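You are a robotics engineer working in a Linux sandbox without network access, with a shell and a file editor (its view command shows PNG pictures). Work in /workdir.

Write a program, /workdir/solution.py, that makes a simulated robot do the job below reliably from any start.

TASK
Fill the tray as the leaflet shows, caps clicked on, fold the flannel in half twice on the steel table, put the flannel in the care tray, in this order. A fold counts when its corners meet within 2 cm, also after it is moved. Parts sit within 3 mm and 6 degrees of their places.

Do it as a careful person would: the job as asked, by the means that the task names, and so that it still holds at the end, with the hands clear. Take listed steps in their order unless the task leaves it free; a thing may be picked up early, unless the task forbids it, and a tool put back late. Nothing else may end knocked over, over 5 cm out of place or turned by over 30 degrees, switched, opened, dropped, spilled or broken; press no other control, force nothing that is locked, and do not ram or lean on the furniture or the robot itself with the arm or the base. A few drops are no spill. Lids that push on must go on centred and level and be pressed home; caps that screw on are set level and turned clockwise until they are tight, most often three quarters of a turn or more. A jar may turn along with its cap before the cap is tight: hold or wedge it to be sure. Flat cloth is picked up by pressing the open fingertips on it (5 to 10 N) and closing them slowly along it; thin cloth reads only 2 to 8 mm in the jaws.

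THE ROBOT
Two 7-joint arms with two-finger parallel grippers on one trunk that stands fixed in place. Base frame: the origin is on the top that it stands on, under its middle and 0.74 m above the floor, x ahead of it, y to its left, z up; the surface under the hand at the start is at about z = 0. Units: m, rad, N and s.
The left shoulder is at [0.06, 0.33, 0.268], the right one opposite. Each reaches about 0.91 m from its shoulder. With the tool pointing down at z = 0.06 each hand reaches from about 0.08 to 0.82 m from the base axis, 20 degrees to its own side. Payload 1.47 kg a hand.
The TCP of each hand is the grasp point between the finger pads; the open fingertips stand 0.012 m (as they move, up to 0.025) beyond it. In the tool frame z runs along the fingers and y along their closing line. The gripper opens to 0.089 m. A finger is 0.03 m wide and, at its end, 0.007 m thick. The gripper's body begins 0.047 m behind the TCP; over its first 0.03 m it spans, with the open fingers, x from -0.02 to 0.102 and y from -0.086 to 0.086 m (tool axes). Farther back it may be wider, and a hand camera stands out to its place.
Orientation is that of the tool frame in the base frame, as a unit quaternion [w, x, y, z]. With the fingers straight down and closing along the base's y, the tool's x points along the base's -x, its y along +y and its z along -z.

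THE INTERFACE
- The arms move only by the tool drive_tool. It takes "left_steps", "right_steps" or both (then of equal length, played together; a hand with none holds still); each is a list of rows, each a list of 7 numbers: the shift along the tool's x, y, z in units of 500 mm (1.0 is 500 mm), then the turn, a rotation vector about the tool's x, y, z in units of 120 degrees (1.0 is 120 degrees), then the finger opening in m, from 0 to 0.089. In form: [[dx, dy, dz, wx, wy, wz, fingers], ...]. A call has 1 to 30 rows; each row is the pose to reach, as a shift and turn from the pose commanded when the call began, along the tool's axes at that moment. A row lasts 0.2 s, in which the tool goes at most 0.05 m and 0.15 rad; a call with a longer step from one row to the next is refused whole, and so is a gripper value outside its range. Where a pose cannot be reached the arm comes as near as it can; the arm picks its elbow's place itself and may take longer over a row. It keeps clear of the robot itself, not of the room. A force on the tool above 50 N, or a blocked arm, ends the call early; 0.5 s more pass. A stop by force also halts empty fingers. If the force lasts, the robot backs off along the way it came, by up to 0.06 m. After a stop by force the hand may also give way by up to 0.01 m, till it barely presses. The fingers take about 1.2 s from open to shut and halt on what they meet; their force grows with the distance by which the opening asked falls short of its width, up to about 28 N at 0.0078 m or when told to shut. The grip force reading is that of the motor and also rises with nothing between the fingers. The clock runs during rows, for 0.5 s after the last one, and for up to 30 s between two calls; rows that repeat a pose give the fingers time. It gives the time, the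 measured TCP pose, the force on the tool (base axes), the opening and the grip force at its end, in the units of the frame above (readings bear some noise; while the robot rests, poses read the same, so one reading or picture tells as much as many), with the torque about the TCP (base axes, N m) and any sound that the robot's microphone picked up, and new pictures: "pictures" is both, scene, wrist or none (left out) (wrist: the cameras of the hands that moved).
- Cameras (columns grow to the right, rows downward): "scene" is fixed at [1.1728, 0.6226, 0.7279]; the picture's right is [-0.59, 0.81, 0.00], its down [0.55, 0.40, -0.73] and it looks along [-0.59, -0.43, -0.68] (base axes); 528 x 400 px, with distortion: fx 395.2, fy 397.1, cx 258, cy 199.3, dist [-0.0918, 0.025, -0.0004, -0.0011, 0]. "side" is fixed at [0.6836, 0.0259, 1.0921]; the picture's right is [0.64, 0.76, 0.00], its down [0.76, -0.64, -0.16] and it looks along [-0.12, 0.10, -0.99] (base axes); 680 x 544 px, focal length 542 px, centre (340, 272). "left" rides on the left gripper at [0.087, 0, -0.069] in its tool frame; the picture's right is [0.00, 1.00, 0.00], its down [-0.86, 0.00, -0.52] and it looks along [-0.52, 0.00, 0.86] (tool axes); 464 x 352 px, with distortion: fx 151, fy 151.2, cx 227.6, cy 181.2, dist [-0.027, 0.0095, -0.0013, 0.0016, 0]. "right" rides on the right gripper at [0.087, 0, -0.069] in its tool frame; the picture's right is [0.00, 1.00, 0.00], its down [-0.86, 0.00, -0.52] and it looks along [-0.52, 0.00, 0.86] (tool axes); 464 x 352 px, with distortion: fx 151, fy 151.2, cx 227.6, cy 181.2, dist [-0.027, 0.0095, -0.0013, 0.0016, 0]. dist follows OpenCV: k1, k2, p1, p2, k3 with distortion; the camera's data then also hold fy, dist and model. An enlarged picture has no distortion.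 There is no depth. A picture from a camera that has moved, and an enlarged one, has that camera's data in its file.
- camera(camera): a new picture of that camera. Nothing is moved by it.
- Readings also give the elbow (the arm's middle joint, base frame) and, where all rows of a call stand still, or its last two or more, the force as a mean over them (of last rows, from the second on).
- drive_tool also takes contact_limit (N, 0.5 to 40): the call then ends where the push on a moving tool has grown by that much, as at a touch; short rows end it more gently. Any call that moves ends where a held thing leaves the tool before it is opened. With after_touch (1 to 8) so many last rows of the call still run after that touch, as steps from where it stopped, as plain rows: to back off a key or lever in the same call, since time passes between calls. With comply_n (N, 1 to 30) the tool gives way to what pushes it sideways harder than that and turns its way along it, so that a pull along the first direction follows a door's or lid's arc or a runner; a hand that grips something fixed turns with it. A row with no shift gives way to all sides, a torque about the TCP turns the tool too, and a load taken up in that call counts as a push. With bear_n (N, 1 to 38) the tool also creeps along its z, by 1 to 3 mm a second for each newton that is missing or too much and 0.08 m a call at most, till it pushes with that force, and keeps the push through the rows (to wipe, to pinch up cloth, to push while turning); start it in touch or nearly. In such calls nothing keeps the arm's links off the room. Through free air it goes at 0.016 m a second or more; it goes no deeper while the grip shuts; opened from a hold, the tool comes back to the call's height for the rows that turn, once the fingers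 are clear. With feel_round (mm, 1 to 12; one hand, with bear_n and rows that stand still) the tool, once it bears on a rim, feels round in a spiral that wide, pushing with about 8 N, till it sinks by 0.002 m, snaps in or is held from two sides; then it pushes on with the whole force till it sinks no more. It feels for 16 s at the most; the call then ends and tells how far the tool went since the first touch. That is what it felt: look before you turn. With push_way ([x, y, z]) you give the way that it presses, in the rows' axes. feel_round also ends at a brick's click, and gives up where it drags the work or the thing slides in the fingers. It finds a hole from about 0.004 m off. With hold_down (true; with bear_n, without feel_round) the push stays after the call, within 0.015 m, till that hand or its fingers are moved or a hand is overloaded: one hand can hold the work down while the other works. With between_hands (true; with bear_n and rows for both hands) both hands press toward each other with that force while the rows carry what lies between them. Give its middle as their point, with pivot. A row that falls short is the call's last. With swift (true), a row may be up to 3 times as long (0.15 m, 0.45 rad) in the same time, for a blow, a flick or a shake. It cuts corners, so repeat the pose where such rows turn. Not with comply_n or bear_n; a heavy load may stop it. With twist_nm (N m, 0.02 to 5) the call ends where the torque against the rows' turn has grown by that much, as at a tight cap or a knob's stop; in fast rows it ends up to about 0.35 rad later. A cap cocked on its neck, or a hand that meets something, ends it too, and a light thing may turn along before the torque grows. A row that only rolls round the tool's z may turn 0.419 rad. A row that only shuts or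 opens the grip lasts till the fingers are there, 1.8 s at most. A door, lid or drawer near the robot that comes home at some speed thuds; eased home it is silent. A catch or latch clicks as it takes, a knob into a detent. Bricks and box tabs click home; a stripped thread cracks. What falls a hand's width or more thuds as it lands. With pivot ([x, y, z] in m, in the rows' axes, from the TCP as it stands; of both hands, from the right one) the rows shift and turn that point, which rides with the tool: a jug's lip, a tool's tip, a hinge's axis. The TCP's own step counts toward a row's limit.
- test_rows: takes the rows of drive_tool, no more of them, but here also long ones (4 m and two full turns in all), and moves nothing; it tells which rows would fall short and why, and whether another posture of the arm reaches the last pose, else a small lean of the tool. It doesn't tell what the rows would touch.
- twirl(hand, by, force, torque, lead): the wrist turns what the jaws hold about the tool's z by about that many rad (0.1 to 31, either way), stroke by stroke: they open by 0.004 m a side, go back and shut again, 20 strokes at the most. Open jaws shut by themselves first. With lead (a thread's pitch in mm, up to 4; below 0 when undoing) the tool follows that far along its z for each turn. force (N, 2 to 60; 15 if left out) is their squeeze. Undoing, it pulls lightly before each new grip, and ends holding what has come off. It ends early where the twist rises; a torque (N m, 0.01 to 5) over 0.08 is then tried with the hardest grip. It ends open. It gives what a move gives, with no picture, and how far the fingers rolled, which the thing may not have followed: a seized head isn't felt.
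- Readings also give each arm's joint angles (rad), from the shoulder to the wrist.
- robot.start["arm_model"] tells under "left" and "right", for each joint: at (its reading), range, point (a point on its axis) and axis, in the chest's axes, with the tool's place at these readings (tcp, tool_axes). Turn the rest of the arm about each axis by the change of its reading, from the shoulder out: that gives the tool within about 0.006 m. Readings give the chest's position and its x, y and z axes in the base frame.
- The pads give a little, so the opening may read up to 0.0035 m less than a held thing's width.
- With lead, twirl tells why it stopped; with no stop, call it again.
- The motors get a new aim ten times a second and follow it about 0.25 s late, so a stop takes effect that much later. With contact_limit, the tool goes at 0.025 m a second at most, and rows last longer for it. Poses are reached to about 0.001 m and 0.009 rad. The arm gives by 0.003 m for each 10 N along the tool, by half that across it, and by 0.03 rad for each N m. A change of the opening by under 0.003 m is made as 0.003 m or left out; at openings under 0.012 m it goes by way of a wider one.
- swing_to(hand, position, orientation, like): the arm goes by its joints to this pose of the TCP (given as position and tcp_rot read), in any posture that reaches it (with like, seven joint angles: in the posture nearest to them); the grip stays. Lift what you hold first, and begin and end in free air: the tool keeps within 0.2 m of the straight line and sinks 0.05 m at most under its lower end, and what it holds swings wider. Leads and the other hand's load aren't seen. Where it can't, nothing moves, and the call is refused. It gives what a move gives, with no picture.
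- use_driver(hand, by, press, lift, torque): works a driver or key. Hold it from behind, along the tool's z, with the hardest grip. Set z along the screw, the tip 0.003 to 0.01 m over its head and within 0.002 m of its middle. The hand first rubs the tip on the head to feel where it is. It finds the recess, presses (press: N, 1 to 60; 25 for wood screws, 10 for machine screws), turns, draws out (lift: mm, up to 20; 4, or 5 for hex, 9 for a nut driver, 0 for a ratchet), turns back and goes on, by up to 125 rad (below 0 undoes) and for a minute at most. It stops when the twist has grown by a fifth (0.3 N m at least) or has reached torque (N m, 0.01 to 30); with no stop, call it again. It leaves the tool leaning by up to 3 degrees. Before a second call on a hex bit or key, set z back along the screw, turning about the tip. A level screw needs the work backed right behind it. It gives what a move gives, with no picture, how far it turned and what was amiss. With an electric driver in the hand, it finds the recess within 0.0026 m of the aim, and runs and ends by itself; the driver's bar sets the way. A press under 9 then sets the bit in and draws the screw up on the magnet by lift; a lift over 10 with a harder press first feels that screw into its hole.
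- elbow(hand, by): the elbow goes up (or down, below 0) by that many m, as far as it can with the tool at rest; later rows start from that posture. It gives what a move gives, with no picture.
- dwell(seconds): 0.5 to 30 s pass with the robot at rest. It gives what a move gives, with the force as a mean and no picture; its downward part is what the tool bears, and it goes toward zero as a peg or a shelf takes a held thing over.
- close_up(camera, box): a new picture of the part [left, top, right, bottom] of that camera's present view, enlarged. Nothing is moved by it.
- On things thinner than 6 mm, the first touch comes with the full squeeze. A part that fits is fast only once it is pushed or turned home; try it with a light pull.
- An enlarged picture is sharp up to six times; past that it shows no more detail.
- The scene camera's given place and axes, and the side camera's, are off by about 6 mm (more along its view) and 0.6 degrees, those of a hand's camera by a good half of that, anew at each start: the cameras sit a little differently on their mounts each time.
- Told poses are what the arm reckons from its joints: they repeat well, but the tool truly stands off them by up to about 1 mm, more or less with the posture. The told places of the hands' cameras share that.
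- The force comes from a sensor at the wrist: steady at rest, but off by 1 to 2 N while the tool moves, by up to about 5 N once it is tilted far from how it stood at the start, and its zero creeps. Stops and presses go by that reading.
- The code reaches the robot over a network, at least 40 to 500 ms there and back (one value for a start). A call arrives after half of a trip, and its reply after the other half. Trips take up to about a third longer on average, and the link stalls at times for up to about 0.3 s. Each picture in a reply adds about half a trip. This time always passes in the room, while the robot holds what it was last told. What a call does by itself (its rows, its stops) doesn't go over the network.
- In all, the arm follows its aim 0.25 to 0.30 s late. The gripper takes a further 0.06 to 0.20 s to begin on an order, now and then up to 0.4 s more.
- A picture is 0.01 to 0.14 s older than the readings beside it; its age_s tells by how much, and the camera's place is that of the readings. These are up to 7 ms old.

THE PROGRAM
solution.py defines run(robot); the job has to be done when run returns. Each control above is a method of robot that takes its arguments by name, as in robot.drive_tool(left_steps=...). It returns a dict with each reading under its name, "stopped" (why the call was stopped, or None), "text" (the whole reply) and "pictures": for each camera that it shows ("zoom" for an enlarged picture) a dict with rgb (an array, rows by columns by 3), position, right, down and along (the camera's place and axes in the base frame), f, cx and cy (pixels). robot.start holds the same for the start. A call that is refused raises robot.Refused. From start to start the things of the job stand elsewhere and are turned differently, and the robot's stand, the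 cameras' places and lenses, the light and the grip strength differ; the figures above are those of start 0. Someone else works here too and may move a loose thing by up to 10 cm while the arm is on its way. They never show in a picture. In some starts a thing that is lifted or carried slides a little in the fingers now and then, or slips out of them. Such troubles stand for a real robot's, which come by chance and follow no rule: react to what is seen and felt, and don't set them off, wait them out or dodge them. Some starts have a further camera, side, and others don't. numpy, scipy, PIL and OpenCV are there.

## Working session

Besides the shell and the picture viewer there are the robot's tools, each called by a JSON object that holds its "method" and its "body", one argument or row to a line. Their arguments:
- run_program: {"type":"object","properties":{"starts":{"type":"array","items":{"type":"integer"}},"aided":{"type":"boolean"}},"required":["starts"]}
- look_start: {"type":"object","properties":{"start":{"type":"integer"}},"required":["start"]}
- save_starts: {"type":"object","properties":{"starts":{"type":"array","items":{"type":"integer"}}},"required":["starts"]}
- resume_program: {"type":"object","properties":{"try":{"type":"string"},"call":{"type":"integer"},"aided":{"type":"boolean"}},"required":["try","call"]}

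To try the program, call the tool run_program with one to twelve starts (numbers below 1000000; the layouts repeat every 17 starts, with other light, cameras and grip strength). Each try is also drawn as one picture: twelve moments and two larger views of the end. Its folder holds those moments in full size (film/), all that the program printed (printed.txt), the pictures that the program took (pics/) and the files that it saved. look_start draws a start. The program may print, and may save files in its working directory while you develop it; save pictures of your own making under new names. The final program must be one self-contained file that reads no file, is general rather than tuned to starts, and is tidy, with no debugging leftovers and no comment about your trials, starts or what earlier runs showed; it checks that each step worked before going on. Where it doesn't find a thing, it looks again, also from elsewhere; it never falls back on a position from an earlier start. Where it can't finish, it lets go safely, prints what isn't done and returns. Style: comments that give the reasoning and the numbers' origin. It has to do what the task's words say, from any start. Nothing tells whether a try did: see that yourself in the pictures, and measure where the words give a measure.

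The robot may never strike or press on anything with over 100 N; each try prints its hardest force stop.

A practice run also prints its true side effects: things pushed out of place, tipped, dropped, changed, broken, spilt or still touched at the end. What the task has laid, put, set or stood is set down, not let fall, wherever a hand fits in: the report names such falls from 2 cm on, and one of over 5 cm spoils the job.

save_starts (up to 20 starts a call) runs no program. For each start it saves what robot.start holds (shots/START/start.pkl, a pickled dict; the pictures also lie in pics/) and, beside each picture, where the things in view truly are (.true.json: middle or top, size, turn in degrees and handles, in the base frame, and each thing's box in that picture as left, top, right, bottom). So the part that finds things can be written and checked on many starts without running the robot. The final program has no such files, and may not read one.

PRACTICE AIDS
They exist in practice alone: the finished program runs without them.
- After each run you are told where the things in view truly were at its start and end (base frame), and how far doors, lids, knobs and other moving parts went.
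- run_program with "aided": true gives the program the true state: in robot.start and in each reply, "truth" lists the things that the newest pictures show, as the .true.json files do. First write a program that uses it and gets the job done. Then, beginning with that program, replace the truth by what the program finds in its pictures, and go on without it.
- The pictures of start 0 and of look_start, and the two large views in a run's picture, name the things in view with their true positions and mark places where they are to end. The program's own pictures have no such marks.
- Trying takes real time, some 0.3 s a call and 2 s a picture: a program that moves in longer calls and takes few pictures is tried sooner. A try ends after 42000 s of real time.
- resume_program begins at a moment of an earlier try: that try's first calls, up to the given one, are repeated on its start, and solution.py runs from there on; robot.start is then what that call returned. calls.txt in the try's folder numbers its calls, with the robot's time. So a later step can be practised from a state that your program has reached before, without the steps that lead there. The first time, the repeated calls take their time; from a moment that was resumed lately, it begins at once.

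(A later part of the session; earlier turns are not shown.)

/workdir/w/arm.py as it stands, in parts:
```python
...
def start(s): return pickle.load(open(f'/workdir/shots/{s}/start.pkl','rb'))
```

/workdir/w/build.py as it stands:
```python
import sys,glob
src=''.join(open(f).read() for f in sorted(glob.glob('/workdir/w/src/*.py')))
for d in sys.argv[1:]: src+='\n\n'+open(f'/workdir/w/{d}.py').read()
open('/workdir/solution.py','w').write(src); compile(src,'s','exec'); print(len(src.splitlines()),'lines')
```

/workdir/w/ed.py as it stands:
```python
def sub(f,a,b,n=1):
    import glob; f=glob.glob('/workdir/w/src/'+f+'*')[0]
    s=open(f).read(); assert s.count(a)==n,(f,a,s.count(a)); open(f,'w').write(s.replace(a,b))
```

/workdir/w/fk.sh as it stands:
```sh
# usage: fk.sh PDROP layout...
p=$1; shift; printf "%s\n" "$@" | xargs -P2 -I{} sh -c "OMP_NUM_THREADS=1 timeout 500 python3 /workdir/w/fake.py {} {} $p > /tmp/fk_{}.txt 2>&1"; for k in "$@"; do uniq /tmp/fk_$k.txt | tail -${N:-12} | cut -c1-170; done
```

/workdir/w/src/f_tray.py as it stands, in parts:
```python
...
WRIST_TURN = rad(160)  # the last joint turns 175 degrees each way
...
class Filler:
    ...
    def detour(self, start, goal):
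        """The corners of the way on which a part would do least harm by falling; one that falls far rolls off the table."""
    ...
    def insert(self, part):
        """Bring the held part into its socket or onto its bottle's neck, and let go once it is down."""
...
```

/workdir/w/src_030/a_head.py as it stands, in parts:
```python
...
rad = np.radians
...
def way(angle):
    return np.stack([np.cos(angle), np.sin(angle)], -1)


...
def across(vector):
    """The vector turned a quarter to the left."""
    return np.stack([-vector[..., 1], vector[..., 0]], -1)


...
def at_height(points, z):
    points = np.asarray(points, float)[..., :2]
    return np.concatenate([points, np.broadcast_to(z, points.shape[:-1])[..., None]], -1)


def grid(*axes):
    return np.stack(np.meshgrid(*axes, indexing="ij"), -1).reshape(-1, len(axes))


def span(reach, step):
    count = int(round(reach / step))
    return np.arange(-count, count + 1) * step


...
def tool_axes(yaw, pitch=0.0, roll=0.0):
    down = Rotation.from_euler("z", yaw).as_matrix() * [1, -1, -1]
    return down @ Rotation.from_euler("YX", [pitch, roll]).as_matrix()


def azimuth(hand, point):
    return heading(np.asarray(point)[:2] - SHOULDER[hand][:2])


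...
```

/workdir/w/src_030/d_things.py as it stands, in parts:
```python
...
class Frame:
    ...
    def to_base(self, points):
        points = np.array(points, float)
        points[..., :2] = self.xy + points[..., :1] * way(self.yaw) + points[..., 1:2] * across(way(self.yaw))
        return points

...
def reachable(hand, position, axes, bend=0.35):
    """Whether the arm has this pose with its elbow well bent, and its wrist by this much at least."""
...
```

```bash
cd /workdir/w; cat src/h_flannel.py | sed -n 290,520p; cat src/z_run.py
```

```text
            turn = nearest_turn(self.scene.table.yaw - heading(tips["left"][0] - tips["right"][0]), rad(-45))
            if not rad(-140) < turn < rad(50):
                return None
        # Shut along the line that halves a corner, the fingers get the very corner.
        for skew, inset in ((0, 0.015), (20, 0.015), (-20, 0.015), (40, 0.015), (-40, 0.015), (0, 0.035)):
            pinches, paths = {}, {}
            for hand, (xy, inward) in tips.items():
                side, end = 1 if hand == "left" else -1, ends[hand]
                # A corner that is twisted against the other one would roll the edge between them over.
                twist = self.scene.table.yaw + sense * rad(90 + 45 * side) - inward - side * rad(skew)
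                yaw = end[3] - nearest_turn(twist, turn, np.pi * len(tips))
                pinches[hand] = pinch = Pinch(xy + inset * way(inward), yaw, opening)
                # The hands go round each other, not past each other.
                spoke, goal = pinch.spot - middle, np.mean([pose[:2] for pose in ends.values()], 0)
                paths[hand] = [level(middle + share * (goal - middle) + way(heading(spoke) + share * turn)
                                     * np.interp(share, [0, 0.6], [np.linalg.norm(spoke), half]),
                                     z, yaw + share * (end[3] - yaw))
                               for share, z in ((0, 0.09), (0, 0.2), (0.25, 0.29), (0.5, 0.34), (0.75, HANG_Z))] + [end]
            # A wall of the tray must not stand between the fingers.
            swept = [pinch.spot + np.outer(span(opening / 2, 0.002), across(way(pinch.yaw))) for pinch in pinches.values()]
            if (self.scene.tray.distance(at_height(swept, 0.02)).min() > 0.005
                    and self.gap({hand: [pinches[hand].low(), *paths[hand], *self.drawing(hand, sense, half)] for hand in tips}) > 0):
                return pinches, paths, sense
        return None

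    def choose_tips(self, shape):
        """The tips that are likeliest the two ends of one edge, and the sense in which to draw them.

        Now and then it is one tip, which shakes up what lies double.
        """
        options = [(likeness - 1.5, {hand: index}, 1) for index, likeness in shape.tips.items() for hand in HANDS]
        for first, second in permutations(shape.tips, 2):
            if np.linalg.norm(shape.points[first] - shape.points[second]) > 0.16:
                likeness = shape.tips[first] + shape.tips[second] + shape.edge_likeness(first, second)
                # Either way, the same face stays up.  Toward the table's edge there is more room.
                options += [(likeness, {"right": first, "left": second}, 1), (likeness - 0.05, {"right": second, "left": first}, -1)]

        def merit(option):
            places = shape.points[list(option[1].values())]
            return option[0] - sum(len(old) == len(places) and np.abs(old - places).max() < 0.04 for old in self.tried)

        for _, choice, sense in sorted(options, key=merit, reverse=True):
            tips = {hand: (shape.points[index], shape.inward(index)) for hand, index in choice.items()}
            if self.plan_lift(tips, sense):
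                self.tried.append(shape.points[list(choice.values())])
                return tips, sense
        raise Trouble("there is no room to take it")

    def from_above(self, xy, inward):
        """A tip as seen from straight above, where its unknown height does not shift it."""
        self.pilot.travel("left", self.scout.station(xy, 0.17, rad(15), WIDE))
        shape = self.outline(xy, 0.004, 0.11)
        near = [(likeness - np.linalg.norm(shape.points[index] - xy) / 0.05, index) for index, likeness in shape.tips.items()]
        merit, index = best(near + [(0, None)])
        return (shape.points[index], shape.inward(index)) if merit > 0 else (xy, inward)

    def spread(self, shape):
        """Hang it up by two corners, and draw it out over the table."""
        tips, sense = self.choose_tips(shape)
        plan = self.plan_lift({hand: self.from_above(*tip) for hand, tip in tips.items()}, sense) or self.plan_lift(tips, sense)
        self.draw_out(*plan, 7)
        # If it has not opened, the same edge would only bring the same again.
        self.tried = [self.site().to_base(SQUARE[:2] * [1, sense] * SIDE / 2)]

    def peel(self, shape, misses):
        """Hang it up by a narrow pinch in its top layer alone, a little wider after each miss; it then falls open."""
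        near = shape.middle if self.released is None else self.released
        for index in sorted(shape.tips, key=lambda index: np.linalg.norm(shape.points[index] - near)):
            inward = shape.inward(index)
            for hand in HANDS:
                plan = self.plan_lift({hand: (shape.points[index] + 0.045 * way(inward), inward)}, opening=0.04 + 0.005 * misses)
                if plan:
                    self.tried = []
                    return self.draw_out(*plan, 6 + misses)
        raise Trouble("there is no room to take it")

    def draw_out(self, pinches, paths, sense, force):
        arms, half = self.arms, 0.0
        self.hover(pinches, {hand: path + self.drawing(hand, sense, SPAN)[-1:] for hand, path in paths.items()})
        self.take(pinches, paths, force, 0.0012)
        arms.move({hand: path[1:] for hand, path in paths.items()}, 0.035)
        if len(pinches) == 2:
            arms.move({hand: [self.hanging(hand, sense, SPAN + 0.02)] for hand in pinches}, 0.005, contact_limit=2)
            half = np.linalg.norm(arms.position("left") - arms.position("right")) / 2 - 0.003
        self.draw(list(pinches), sense, half)

    def draw(self, hands, sense, half):
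        """Lay down what hangs from these hands."""
        self.xy = self.site().xy
        self.arms.move({hand: self.drawing(hand, sense, half) for hand in hands}, 0.035)
        self.taken, self.released = {}, self.arms.position(hands[0])[:2]
        self.arms.fingers(hands, 0.05)
        self.rise(hands)

    # ---- folding

    def arc(self, pinch, landing, z, higher=0.0):
        """The path that carries what a pinch takes over to where it is let go."""
        ahead = unit(landing.spot - pinch.spot)
        return [level(pinch.spot + 0.03 * ahead, 0.055, pinch.yaw),
                *(level(landing.spot - back * ahead, height + higher, pinch.yaw) for back, height in ARC), landing.holding(z)]

    def first_fold(self, shape):
        """Each hand takes a far corner to the corner at the table's edge; tells whether there was room for that."""
        corners = shape.corners(self.scene.table.yaw)
        # The second fold will push the inner layer out by pi times its thickness, 23 mm.
        # Laid slack and a little askew, it stands out by less, and alike at both its ends.
        askew = {hand: shift * unit(corners[0] - corners[1]) for hand, shift in zip(HANDS, (0.017, -0.004))}
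        for turn, inset in grid([np.pi, 0], [0.04, 0.055]):
            pinches, landings = {}, {}
            for hand, order in (("left", [2, 1, 3, 0]), ("right", [3, 0, 2, 1])):
                start, end, other_start, other_end = corners[order]
                ahead, inward = unit(end - start), unit(other_start - start)
                # The right hand may have to take it farther from the corner, to clear the mast.
                within = inset if hand == "right" else 0.04
                spot = start + within * inward + 0.046 * ahead
                yaw = nearest_turn(heading(across(ahead)), heading(inward) + turn * (hand == "left"), np.pi)
                pinches[hand] = Pinch(spot, nearest_turn(yaw, azimuth(hand, spot)), 0.05, ahead)
                # The lower half is drawn along by some 3 mm.
                landings[hand] = Pinch(end + within * unit(other_end - end) - (0.052 if hand == "left" else 0.044) * ahead + askew[hand],
                                       pinches[hand].yaw, 0.075, -ahead, least=LOOSE)
            paths = {hand: self.arc(pinches[hand], landings[hand], 0.017) for hand in HANDS}
            if self.gap({hand: [pinches[hand].low(), *paths[hand], landings[hand].pose(0.017)] for hand in HANDS}) > -0.001:
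                break
        else:
            return False
        self.hover(pinches, paths)
        self.take(pinches, paths, 7, 0.002)
        self.arms.move({hand: path[1:] for hand, path in paths.items()}, 0.025)
        self.lay(landings, 0.017)
        self.xy = [0.375, 0.375, 0.125, 0.125] @ corners
        return True

    def second_fold(self, shape):
        """The left hand takes both layers at the end by the tray to the other end; tells whether there was room."""
        corners = shape.corners(self.scene.table.yaw)
        ahead = unit(corners[0] + corners[3] - corners[1] - corners[2])
        aside = across(ahead)
        yaw = nearest_turn(heading(aside), azimuth("left", shape.middle))
        # The open end needs room from the right arm's foot, so it must not come to lie far behind the mast.
        pull = np.clip(0.035 - self.scene.table.to_own(corners[0])[0], 0, 0.05)

        def plan(start, end, higher):
            # The outer fingertip runs on the table and scoops up both layers.
            pinch = Pinch(start + 0.055 * ahead - 0.07 * aside, yaw, 0.068, ahead, 0.0075)
            # The inner layer's end falls out 55 mm beyond the fingers, and the outer one's 48 mm.
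            # Both are laid 4 mm inside the long edge, for they creep toward it on the way to the tray.
            landing = Pinch(end - 0.051 * ahead - 0.072 * aside, yaw, 0.075, -ahead, least=LOOSE)
            path = self.arc(pinch, landing, 0.029, higher)
            if pull > 0.01:
                # Lifted straight up, the strip slides toward the hand.
                path[0] = level(pinch.spot, 0.065 + 1.5 * pull, yaw)
            return pinch, landing, path

        # The stiff fold draws the lower half along, by 10 to 30 mm.
        start, end, higher = corners[1], corners[0] + (0.017 - 1.4 * pull) * ahead, 0.003
        pinch, landing, path = plan(start, end, higher)
        if self.gap({"left": [pinch.low(), *path, landing.pose(0.029)]}) < -0.003:
            return False
        self.hover({"left": pinch}, {"left": path})
        start = self.corner(start, -ahead, aside)
        pinch, landing, path = plan(start, end, higher)
        self.take({"left": pinch}, {"left": path}, 10, 0.004)
        self.arms.move({"left": path[1:2]}, 0.025)
        # About 6 mm of that are still to come at the top of the arc.
        end = self.corner(end - 0.006 * ahead, ahead, aside) + 0.006 * ahead
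        self.arms.move({"left": plan(start, end, higher)[2][1:]}, 0.025)
        for _ in range(3):
            aim, end = end, self.corner(end, ahead, aside)
            # Pulled on at this height, the whole stack would slide.  A higher arc rolls the fold on instead.
            lack = (end - aim) @ ahead
            higher += lack / 2
            _, landing, path = plan(start, end, higher)
            self.arms.move({"left": path[2 if lack > 0.005 else -1:]}, 0.025 if lack > 0.005 else 0.01)
            if lack <= 0.005:
                break
        self.covered = self.corner(end, ahead, aside)
        self.lay({"left": landing}, 0.029)
        self.xy = end - 0.075 * (ahead + aside)
        return True

    # ---- into the tray

    def plan_stow(self, corner, outward):
        """The pinch at the open end of the folded flannel, the path into the bay and the landing there."""
        tray, aside = self.scene.tray, across(outward)
        # Held this near the middle of that end, it hangs almost straight.
        spot = corner - 0.046 * outward - 0.06 * aside
        # The outer fingertip runs on the table, below the four layers, and scoops their ends up together.
        pinch = Pinch(spot, nearest_turn(heading(aside), azimuth("left", spot)), 0.062, -outward, 0.012)
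        z, options = FLOOR_Z + 0.014, []
        for quarter in range(4):
            drawn = way(tray.yaw + quarter * np.pi / 2)
            # Along the row of sockets it is laid 8 mm farther from them, for the camera's sake.
            end = tray.to_base([0, BAY_Y + 0.008 * (quarter % 2 == 0)]) + 0.025 * drawn + 0.013 * across(drawn)
            landing = Pinch(end, nearest_turn(heading(across(drawn)), azimuth("left", end)), 0.064, -drawn, 0.008, LOOSE)
            path = [level(spot - back * outward, height, pinch.yaw) for back, height in ((0.025, 0.075), (0.07, 0.175), (0.1, DRAPE[0][1]))]
            path += [level(end - back * drawn, height, landing.yaw) for back, height in DRAPE] + [landing.holding(z)]
            gap = self.gap({"left": [pinch.low(), *path, landing.pose(z)]})
            # Turned in the air, its free corners swing out and may fall over.
            options.append((min(gap, 0.004) - 0.001 * abs(landing.yaw - pinch.yaw), path, landing))
        merit, path, landing = best(options)
        return (pinch, path, landing) if merit > -0.007 else None

    def stow(self, shape):
        """Tells whether there was room for it."""
        scene = self.scene
        self.pilot.travel("left", self.scout.station(scene.tray.xy, 0.24))
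        if not self.scout.follow_tray(self.eyes.close(at_height(scene.tray.xy, DECK_Z), 0.18)):
            self.scout.find_tray()
        corner, outward = shape.open_corner(scene.table.yaw)
        plan = self.plan_stow(corner, outward)
        if plan:
            self.hover({"left": plan[0]}, {"left": plan[1]})
            plan = self.plan_stow(self.corner(corner, outward, across(outward)), outward)
        if not plan:
            return False
        pinch, path, landing = plan
        self.covered = None
        self.take({"left": pinch}, {"left": path}, 20, 0.008)
        self.arms.move({"left": path[1:]}, 0.025)
        self.lay({"left": landing}, FLOOR_Z + 0.014, False)
        self.xy, self.yaw = scene.tray.to_base([0, BAY_Y]), heading(landing.inward)
        return True


# ---------------------------------------------------------------- the job


def run(robot):
    arms, scene = Arms(robot), Scene()
    eyes, pilot = Eyes(arms), Pilot(arms, scene)
    scout = Scout(arms, eyes, scene, pilot)
    filler, folder = (worker(arms, eyes, scene, pilot, scout) for worker in (Filler, Folder))
    try:
        arms.move({"left": [[KEEP, KEEP, SURVEY_Z + 0.02, KEEP, KEEP, KEEP, WIDE]],
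                   "right": [[KEEP, KEEP, ASIDE["right"][2], KEEP, KEEP, KEEP, KEEP]]})
        arms.move({"right": [ASIDE["right"]]})
        scout.take_stock()
        filler.fill()
        folder.fold_and_stow()
        print("Done: the tray is filled and the folded flannel lies in it.")
    except Exception as trouble:
        # Whatever ends the job early, nothing is to stay in the hands.
        undone = [f"placing the {part}" for part in PARTS if part not in scene.placed]
        print(f"Stopped: {trouble}.  Not done: {', '.join(undone + ['folding and stowing the flannel'])}.")
        with suppress(Trouble):
            filler.free_hand() if filler.hold else folder.put_back()
        with suppress(Trouble):
            if filler.holding():
                # With no better place for it, the part is let down where it is.
                filler.sink(arms.position("left")[2], 3, 0.005)
                filler.let_go(WIDE)
```

```bash
cd /workdir/w; cat src/b_arms.py
```

```text
# ---------------------------------------------------------------- moving


class Arms:
    """The robot's controls, with poses in the base frame and the newest readings."""

    def __init__(self, robot):
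        self.robot = robot
        self.now = dict(robot.start)
        self.heard = []
        self.opening = {hand: min(WIDE, robot.start[hand + "_width"]) for hand in HANDS}

    def call(self, control, **arguments):
        try:
            reply = getattr(self.robot, control)(**arguments)
        except self.robot.Refused as refusal:
            raise Refusal(refusal) from None
        self.now.update(reply)
        self.heard += reply.get("heard", "").replace(",", " ").split()
        return reply

    def position(self, hand):
        return np.array(self.now[hand + "_position"], float)

    def axes(self, hand):
        return Rotation.from_quat(np.roll(self.now[hand + "_tcp_rot"], -1)).as_matrix()

    def joints(self, hand):
        return np.array(self.now[hand + "_joint angles"], float)

    def width(self, hand):
        return self.now[hand + "_width"]

    def pose(self, hand):
        """The present pose, with the yaw unwound as the last joint has it."""
        axes, position = self.axes(hand), self.position(hand)
        wound = azimuth(hand, position) + self.joints(hand)[6] * (1 if hand == "left" else -1)
        yaw = nearest_turn(np.arctan2(axes[0, 1], -axes[1, 1]), wound)
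        pitch, roll, _ = Rotation.from_matrix(tool_axes(yaw).T @ axes).as_euler("YXZ")
        return np.array([*position, yaw, pitch, roll, self.opening[hand]])

    def rows(self, paths, step):
        """Each hand's list of poses, cut into rows along straight lines and in step."""
        rows = {hand: [self.pose(hand)] for hand in paths}
        for goals in zip(*paths.values()):
            legs = [np.nan_to_num(np.array(goal, float) - rows[hand][-1]) for hand, goal in zip(paths, goals)]
            need = max(max(np.linalg.norm(leg[:3]) / step, np.abs(leg[3:6]).sum() / 0.14) for leg in legs)
            count = max(1, int(np.ceil(need)))
            for hand, leg in zip(paths, legs):
                rows[hand] += list(rows[hand][-1] + np.outer(np.arange(1, count + 1) / count, leg))
        return {hand: np.array(poses[1:]) for hand, poses in rows.items()}

    def move(self, paths, step=0.045, **options):
        """Take each hand through its poses.  Only a contact_limit may end that early."""
        rows = self.rows(paths, step)
        while True:
            # A call has 30 rows at most, and its turn must stay under half a circle.
            count = min(30, *(np.sum(np.cumprod(np.abs(poses[:, 3] - self.pose(hand)[3]) < 2.7))
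                              for hand, poses in rows.items()))
            steps = {hand + "_steps": self.steps(hand, poses[:count]) for hand, poses in rows.items()}
            aims = {hand: poses[count - 1] for hand, poses in rows.items()}
            reply = self.call("drive_tool", **steps, **options)
            for hand, poses in rows.items():
                self.opening[hand] = aims[hand][6]
                rows[hand] = poses[count:]
            if reply["stopped"] and "contact_limit" not in options:
                raise (Slip if "left the tool" in reply["stopped"] else Trouble)(reply["stopped"])
            if "out of reach" in reply["text"] and not self.arrived(aims):
                raise Trouble("the arm does not get there")
            if reply["stopped"] or not len(rows[hand]):
                return reply

    def arrived(self, aims):
        return all(np.linalg.norm(self.position(hand) - pose[:3]) < 0.004
                   and np.trace(self.axes(hand).T @ tool_axes(*pose[3:6])) > 1 + 2 * np.cos(0.04) for hand, pose in aims.items())

    def steps(self, hand, poses):
        """Poses as the rows of drive_tool: shifts in 0.5 m and turns in 120 degrees."""
        position, axes = self.position(hand), self.axes(hand)
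        return [np.r_[(pose[:3] - position) @ axes / 0.5,
                      Rotation.from_matrix(axes.T @ tool_axes(*pose[3:6])).as_rotvec() / rad(120),
                      np.clip(pose[6], 0, WIDE)].tolist() for pose in poses]

    def to(self, hand, xy=(KEEP, KEEP), z=KEEP, yaw=KEEP, pitch=KEEP, roll=KEEP, opening=KEEP, **options):
        return self.move({hand: [[*xy[:2], z, yaw, pitch, roll, opening]]}, **options)

    def fingers(self, hands, opening):
        for hand in hands:
            self.opening[hand] = opening
        return self.call("drive_tool", **{hand + "_steps": [[0, 0, 0, 0, 0, 0, opening]] for hand in hands})

    def links(self, hand, joints):
        """The TCP, the tool's axes and each joint's point and axis, by the robot's arm model."""
        model = self.robot.start["arm_model"][hand]
        turn, shift = np.eye(3), np.array(self.robot.start["chest position"], float)
        points, axes = np.array(model["point"]), unit(np.array(model["axis"]))
        for i, angle in enumerate(joints - model["at"]):
            own = turn @ cv2.Rodrigues(axes[i] * angle)[0]
            shift = shift + (turn - own) @ points[i]
            turn = own
            points[i], axes[i] = turn @ points[i] + shift, turn @ axes[i]
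        return turn @ model["tcp"] + shift, turn @ np.array(model["tool_axes"]).T, points, axes

    def solve(self, hand, joints, pose, free=slice(None), rounds=2):
        """The joint angles for a pose, by the least change of the free joints."""
        joints = np.array(joints)
        for _ in range(rounds):
            position, turned, points, axes = self.links(hand, joints)
            miss = np.r_[pose[:3] - position, cv2.Rodrigues(tool_axes(*pose[3:6]) @ turned.T)[0].ravel()]
            rates = np.c_[np.cross(axes, position - points), axes][free].T
            change = rates.T @ np.linalg.solve(rates @ rates.T + 1e-4 * np.eye(6), miss)
            joints[free] += change / max(1.0, np.abs(change).max() / 0.4)
        return joints

    def foresee(self, hand, joints, path):
        """The joint angles along a path: the robot, too, changes its joints as little as it can."""
        course = [joints]
        for pose in self.rows({hand: path}, 0.045)[hand]:
            course.append(self.solve(hand, course[-1], pose))
        return course

    def twisted(self, hand, pose, twist):
        """Joint angles for a pose, elbow up, with the upper arm twisted by this much."""
        toward, side = azimuth(hand, pose), 1 if hand == "left" else -1
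        joints = np.array([-side * toward, 0.3, 0, 1.8, 0, 1.0, side * (pose[3] - toward)])
        for share in (0, 0.5, 1):
            joints[2] = share * twist
            joints = self.solve(hand, joints, pose, [0, 1, 3, 4, 5, 6], 8)
        return joints

    def swing(self, hand, joints):
        """Change to this posture with the tool where it is; tells whether the robot did."""
        try:
            reply = self.call("swing_to", hand=hand, position=self.now[hand + "_position"],
                              orientation=self.now[hand + "_tcp_rot"], like=joints.tolist())
        except Refusal:
            return False
        if reply["stopped"]:
            raise Trouble(reply["stopped"])
        return True
```

```bash
cd /workdir/w; cat > /tmp/e1.py <<'EOF'
import sys; sys.path.insert(0,'/workdir/w')
from ed import sub
sub('f_', '''        """The corners of the way on which a part would do least harm by falling; one that falls far rolls off the table."""
        scene, tray = self.scene, self.scene.tray
        turns = [start, *tray.to_base(grid(span(0.3, 0.05), span(0.25, 0.05)))]
        ways = np.array([[start, turn, last, goal] for turn in turns for last in (goal, goal + 0.1 * across(way(tray.yaw)))])
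''','''        """The way between two poses on which a part would do least harm by falling; one that falls far rolls off the table."""
        scene, tray, here, there = self.scene, self.scene.tray, start[:2], goal[:2]
        turns = [here, *tray.to_base(grid(span(0.3, 0.05), span(0.25, 0.05)))]
        ways = np.array([[here, turn, last, there] for turn in turns for last in (there, there + 0.1 * across(way(tray.yaw)))])
''')
sub('f_', '''        costs = np.sum(harm.mean(0) * np.linalg.norm(np.diff(ways, axis=1), axis=-1), 1)
        return ways[np.argmin(costs + ~free.all(1))]
''','''        lengths = np.linalg.norm(np.diff(ways, axis=1), axis=-1) + 1e-6
        for index in np.argsort(np.sum(harm.mean(0) * lengths, 1)):
            shares = np.r_[0, np.cumsum(lengths[index])] / lengths[index].sum()
            route = np.c_[ways[index], start[2:] + np.outer(shares, (goal - start)[2:])]
            if free[index].all() and all(reachable("left", at_height(pose, z), tool_axes(*pose[3:6]))
                                         and abs(pose[3] - azimuth("left", pose)) < WRIST_TURN + rad(5)
                                         for pose in np.linspace(route[:-1], route[1:], 6).reshape(-1, 7) for z in (0.05, 0.15)):
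                return route
        return self.pilot.route("left", goal, 0)
''')
sub('f_', '''        corners = self.detour(start[:2], goal[:2])
        gone = np.cumsum(np.r_[0, np.linalg.norm(np.diff(corners, axis=0), axis=1) + 1e-6])
        route = np.c_[corners, start[2:] + np.outer(gone / gone[-1], (goal - start)[2:])]
''','''        route = self.detour(start, goal)
''')
sub('h_', '(0.052 if hand == "left" else 0.044)', '(0.052 if hand == "left" else 0.049)')
sub('h_', '0.072 * aside, yaw', '0.074 * aside, yaw')
EOF
python3 /tmp/e1.py; python3 build.py; time python3 cy.py | grep -v "BUMP held"; python3 t030.py | tail -30
```

```text
2210 lines
   LIMIT left [ 0.4 -0.4 -0.4  2.2 -0.1  1.3 -3.1] 2 [0.44 0.37 0.3 ] [0.44 0.37 0.3 ] [ 0. -0. -1.] ['worker', 'mapstar', 'job', 'travel', 'move']
   LIMIT left [ 0.6 -0.1 -0.8  2.  -0.1  1.2 -3.3] 2 [0.5  0.42 0.26] [0.5  0.42 0.26] [-0. -0. -1.] ['worker', 'mapstar', 'job', 'travel', 'move']
bottle rows, high outside, middling outside [17.3  1.9  7.1] max rows 32.0 least gap [12. 12. 12. 12. 12.]
cap rows, high outside, middling outside [21.8  6.5  3.3] max rows 39.0 least gap [14. 15. 15. 15. 15.]
cpu 5.931384474529413
908 [[-6.0, 8.0], [-1.0, 6.0], [-6.0, 8.0]]
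909 [[-4.0, -8.0], [-1.0, -4.0], [-1.0, -4.0]]
911 [[-4.0, -1.0], [6.0, -6.0], [-0.0, -3.0]]
912 [[-4.0, -6.0], [-4.0, -1.0], [-12.0, 4.0]]
913 [[0.0, 13.0], [5.0, 15.0], [-3.0, 11.0]]
914 [[-5.0, 3.0], [3.0, -1.0], [-8.0, 4.0]]
915 [[0.0, 7.0], [-1.0, 4.0], [-4.0, 6.0]]
916 [[-8.0, 7.0], [2.0, -1.0], [-12.0, 9.0]]
917 [[-10.0, 18.0], [1.0, 13.0], [1.0, 18.0]]
919 [[-1.0, 1.0], [-4.0, 3.0], [-6.0, -1.0]]
[[-4.1, 4.1], [0.6, 2.8], [-5.1, 5.2]] [[3.2, 7.7], [3.2, 6.8], [4.3, 6.5]]
real	1m0.509s
user	1m56.067s
sys	0m0.183s
```

```bash
cd /workdir/w; N=6 bash fk.sh 0.06 0 4 7 13
```

```text
second_fold True 664 [0.24 0.2 ] [ 0.7  0.4  0.4  1.9 -0.2  0.9  0.5] [ 0.2 -0.7 -0.7  2.3 -0.5  1.5 -0.6]
   gaps [22.  7. 14. -8.] [-90]
   stow yaws [-90. -90.]
stow True 705 [0.24 0.2 ] [-0.3 -0.   0.4  2.5 -0.1  0.6 -0.6] [ 0.2 -0.7 -0.7  2.3 -0.5  1.5 -0.6]
Done: the tray is filled and the folded flannel lies in it.
END ['0', '0', '0.06'] robot s 718 pics 149 real 129 off [] snapped 5
second_fold True 705 [0.24 0.2 ] [ 1.1  0.6 -0.1  1.6  0.   1.   0.3] [ 0.3 -0.8 -0.7  2.3 -0.5  1.5 -0.6]
   gaps [22.  7. 14. -8.] [-90]
   stow yaws [-90. -90.]
stow True 746 [0.24 0.2 ] [ 0.4  0.  -0.2  2.4 -0.2  0.7 -0.4] [ 0.3 -0.8 -0.7  2.3 -0.5  1.5 -0.6]
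Done: the tray is filled and the folded flannel lies in it.
END ['4', '4', '0.06'] robot s 758 pics 156 real 150 off [] snapped 5
second_fold True 737 [0.24 0.21] [ 0.5  0.5  0.7  1.9 -0.4  0.9  0.6] [-0.1 -0.6 -0.5  2.3 -0.3  1.4 -0.8]
   gaps [22.  7. 14. -8.] [-90]
   stow yaws [-90. -90.]
stow True 780 [0.24 0.21] [-0.3 -0.   0.4  2.5 -0.1  0.6 -0.6] [-0.1 -0.6 -0.5  2.3 -0.3  1.4 -0.8]
Done: the tray is filled and the folded flannel lies in it.
END ['7', '7', '0.06'] robot s 793 pics 161 real 143 off [] snapped 5
second_fold True 763 [0.18 0.2 ] [ 1.2  0.6 -0.   1.5  0.   1.   0.4] [ 0.3 -0.7 -0.7  2.3 -0.5  1.5 -0.6]
   gaps [22.  7. 14. -8.] [-90]
   stow yaws [-90. -97.]
stow True 803 [0.18 0.2 ] [ 0.5  0.2 -0.   2.2 -0.2  0.7 -0.3] [ 0.3 -0.7 -0.7  2.3 -0.5  1.5 -0.6]
Done: the tray is filled and the folded flannel lies in it.
END ['13', '13', '0.06'] robot s 816 pics 152 real 117 off [] snapped 5
```

View /tmp/a.png

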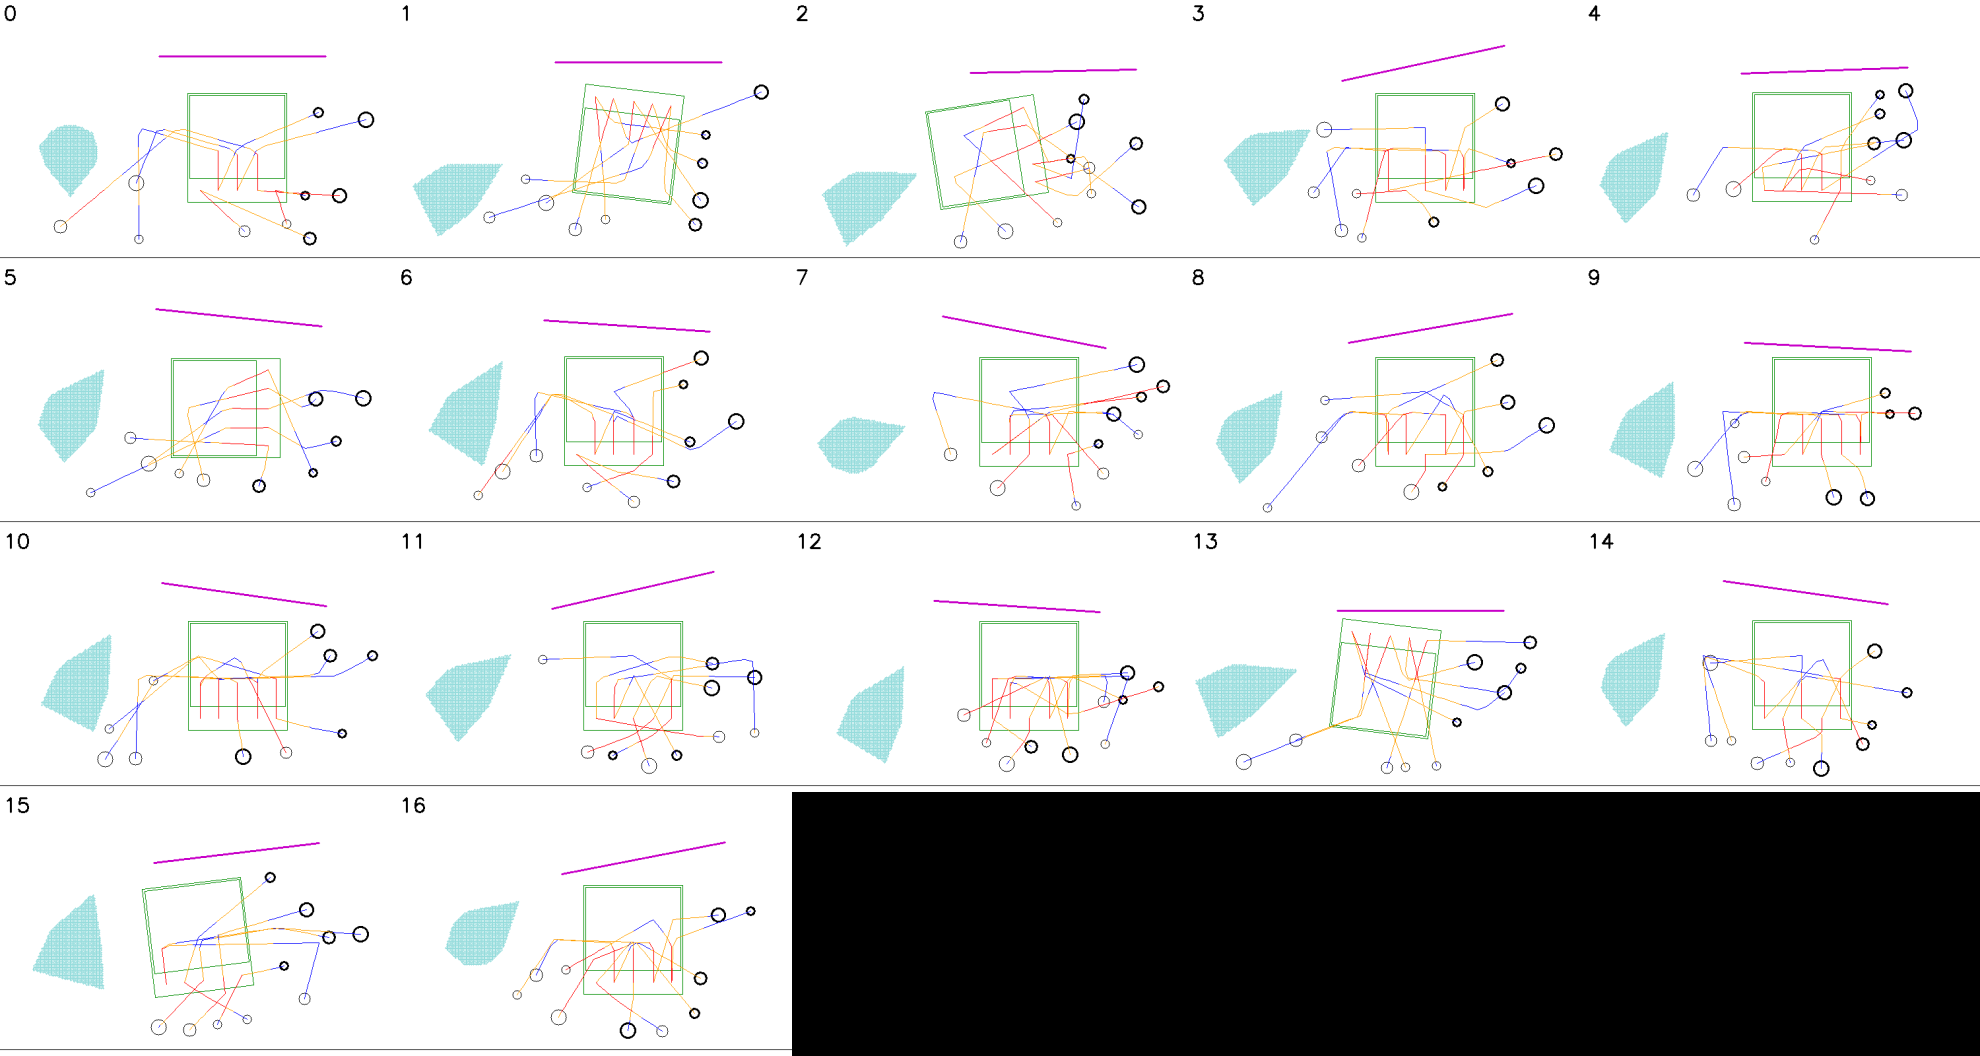

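```bash
cd /workdir/w; python3 build.py; rm -rf src_031; cp -r src src_031; cp ../solution.py sol_031.py.txt; python3 -m pyflakes ../solution.py 2>&1 | head; python3 -c "import ast;ast.parse(open('/workdir/solution.py').read())"
```

```text
2210 lines
python3.13: No module named pyflakes
```

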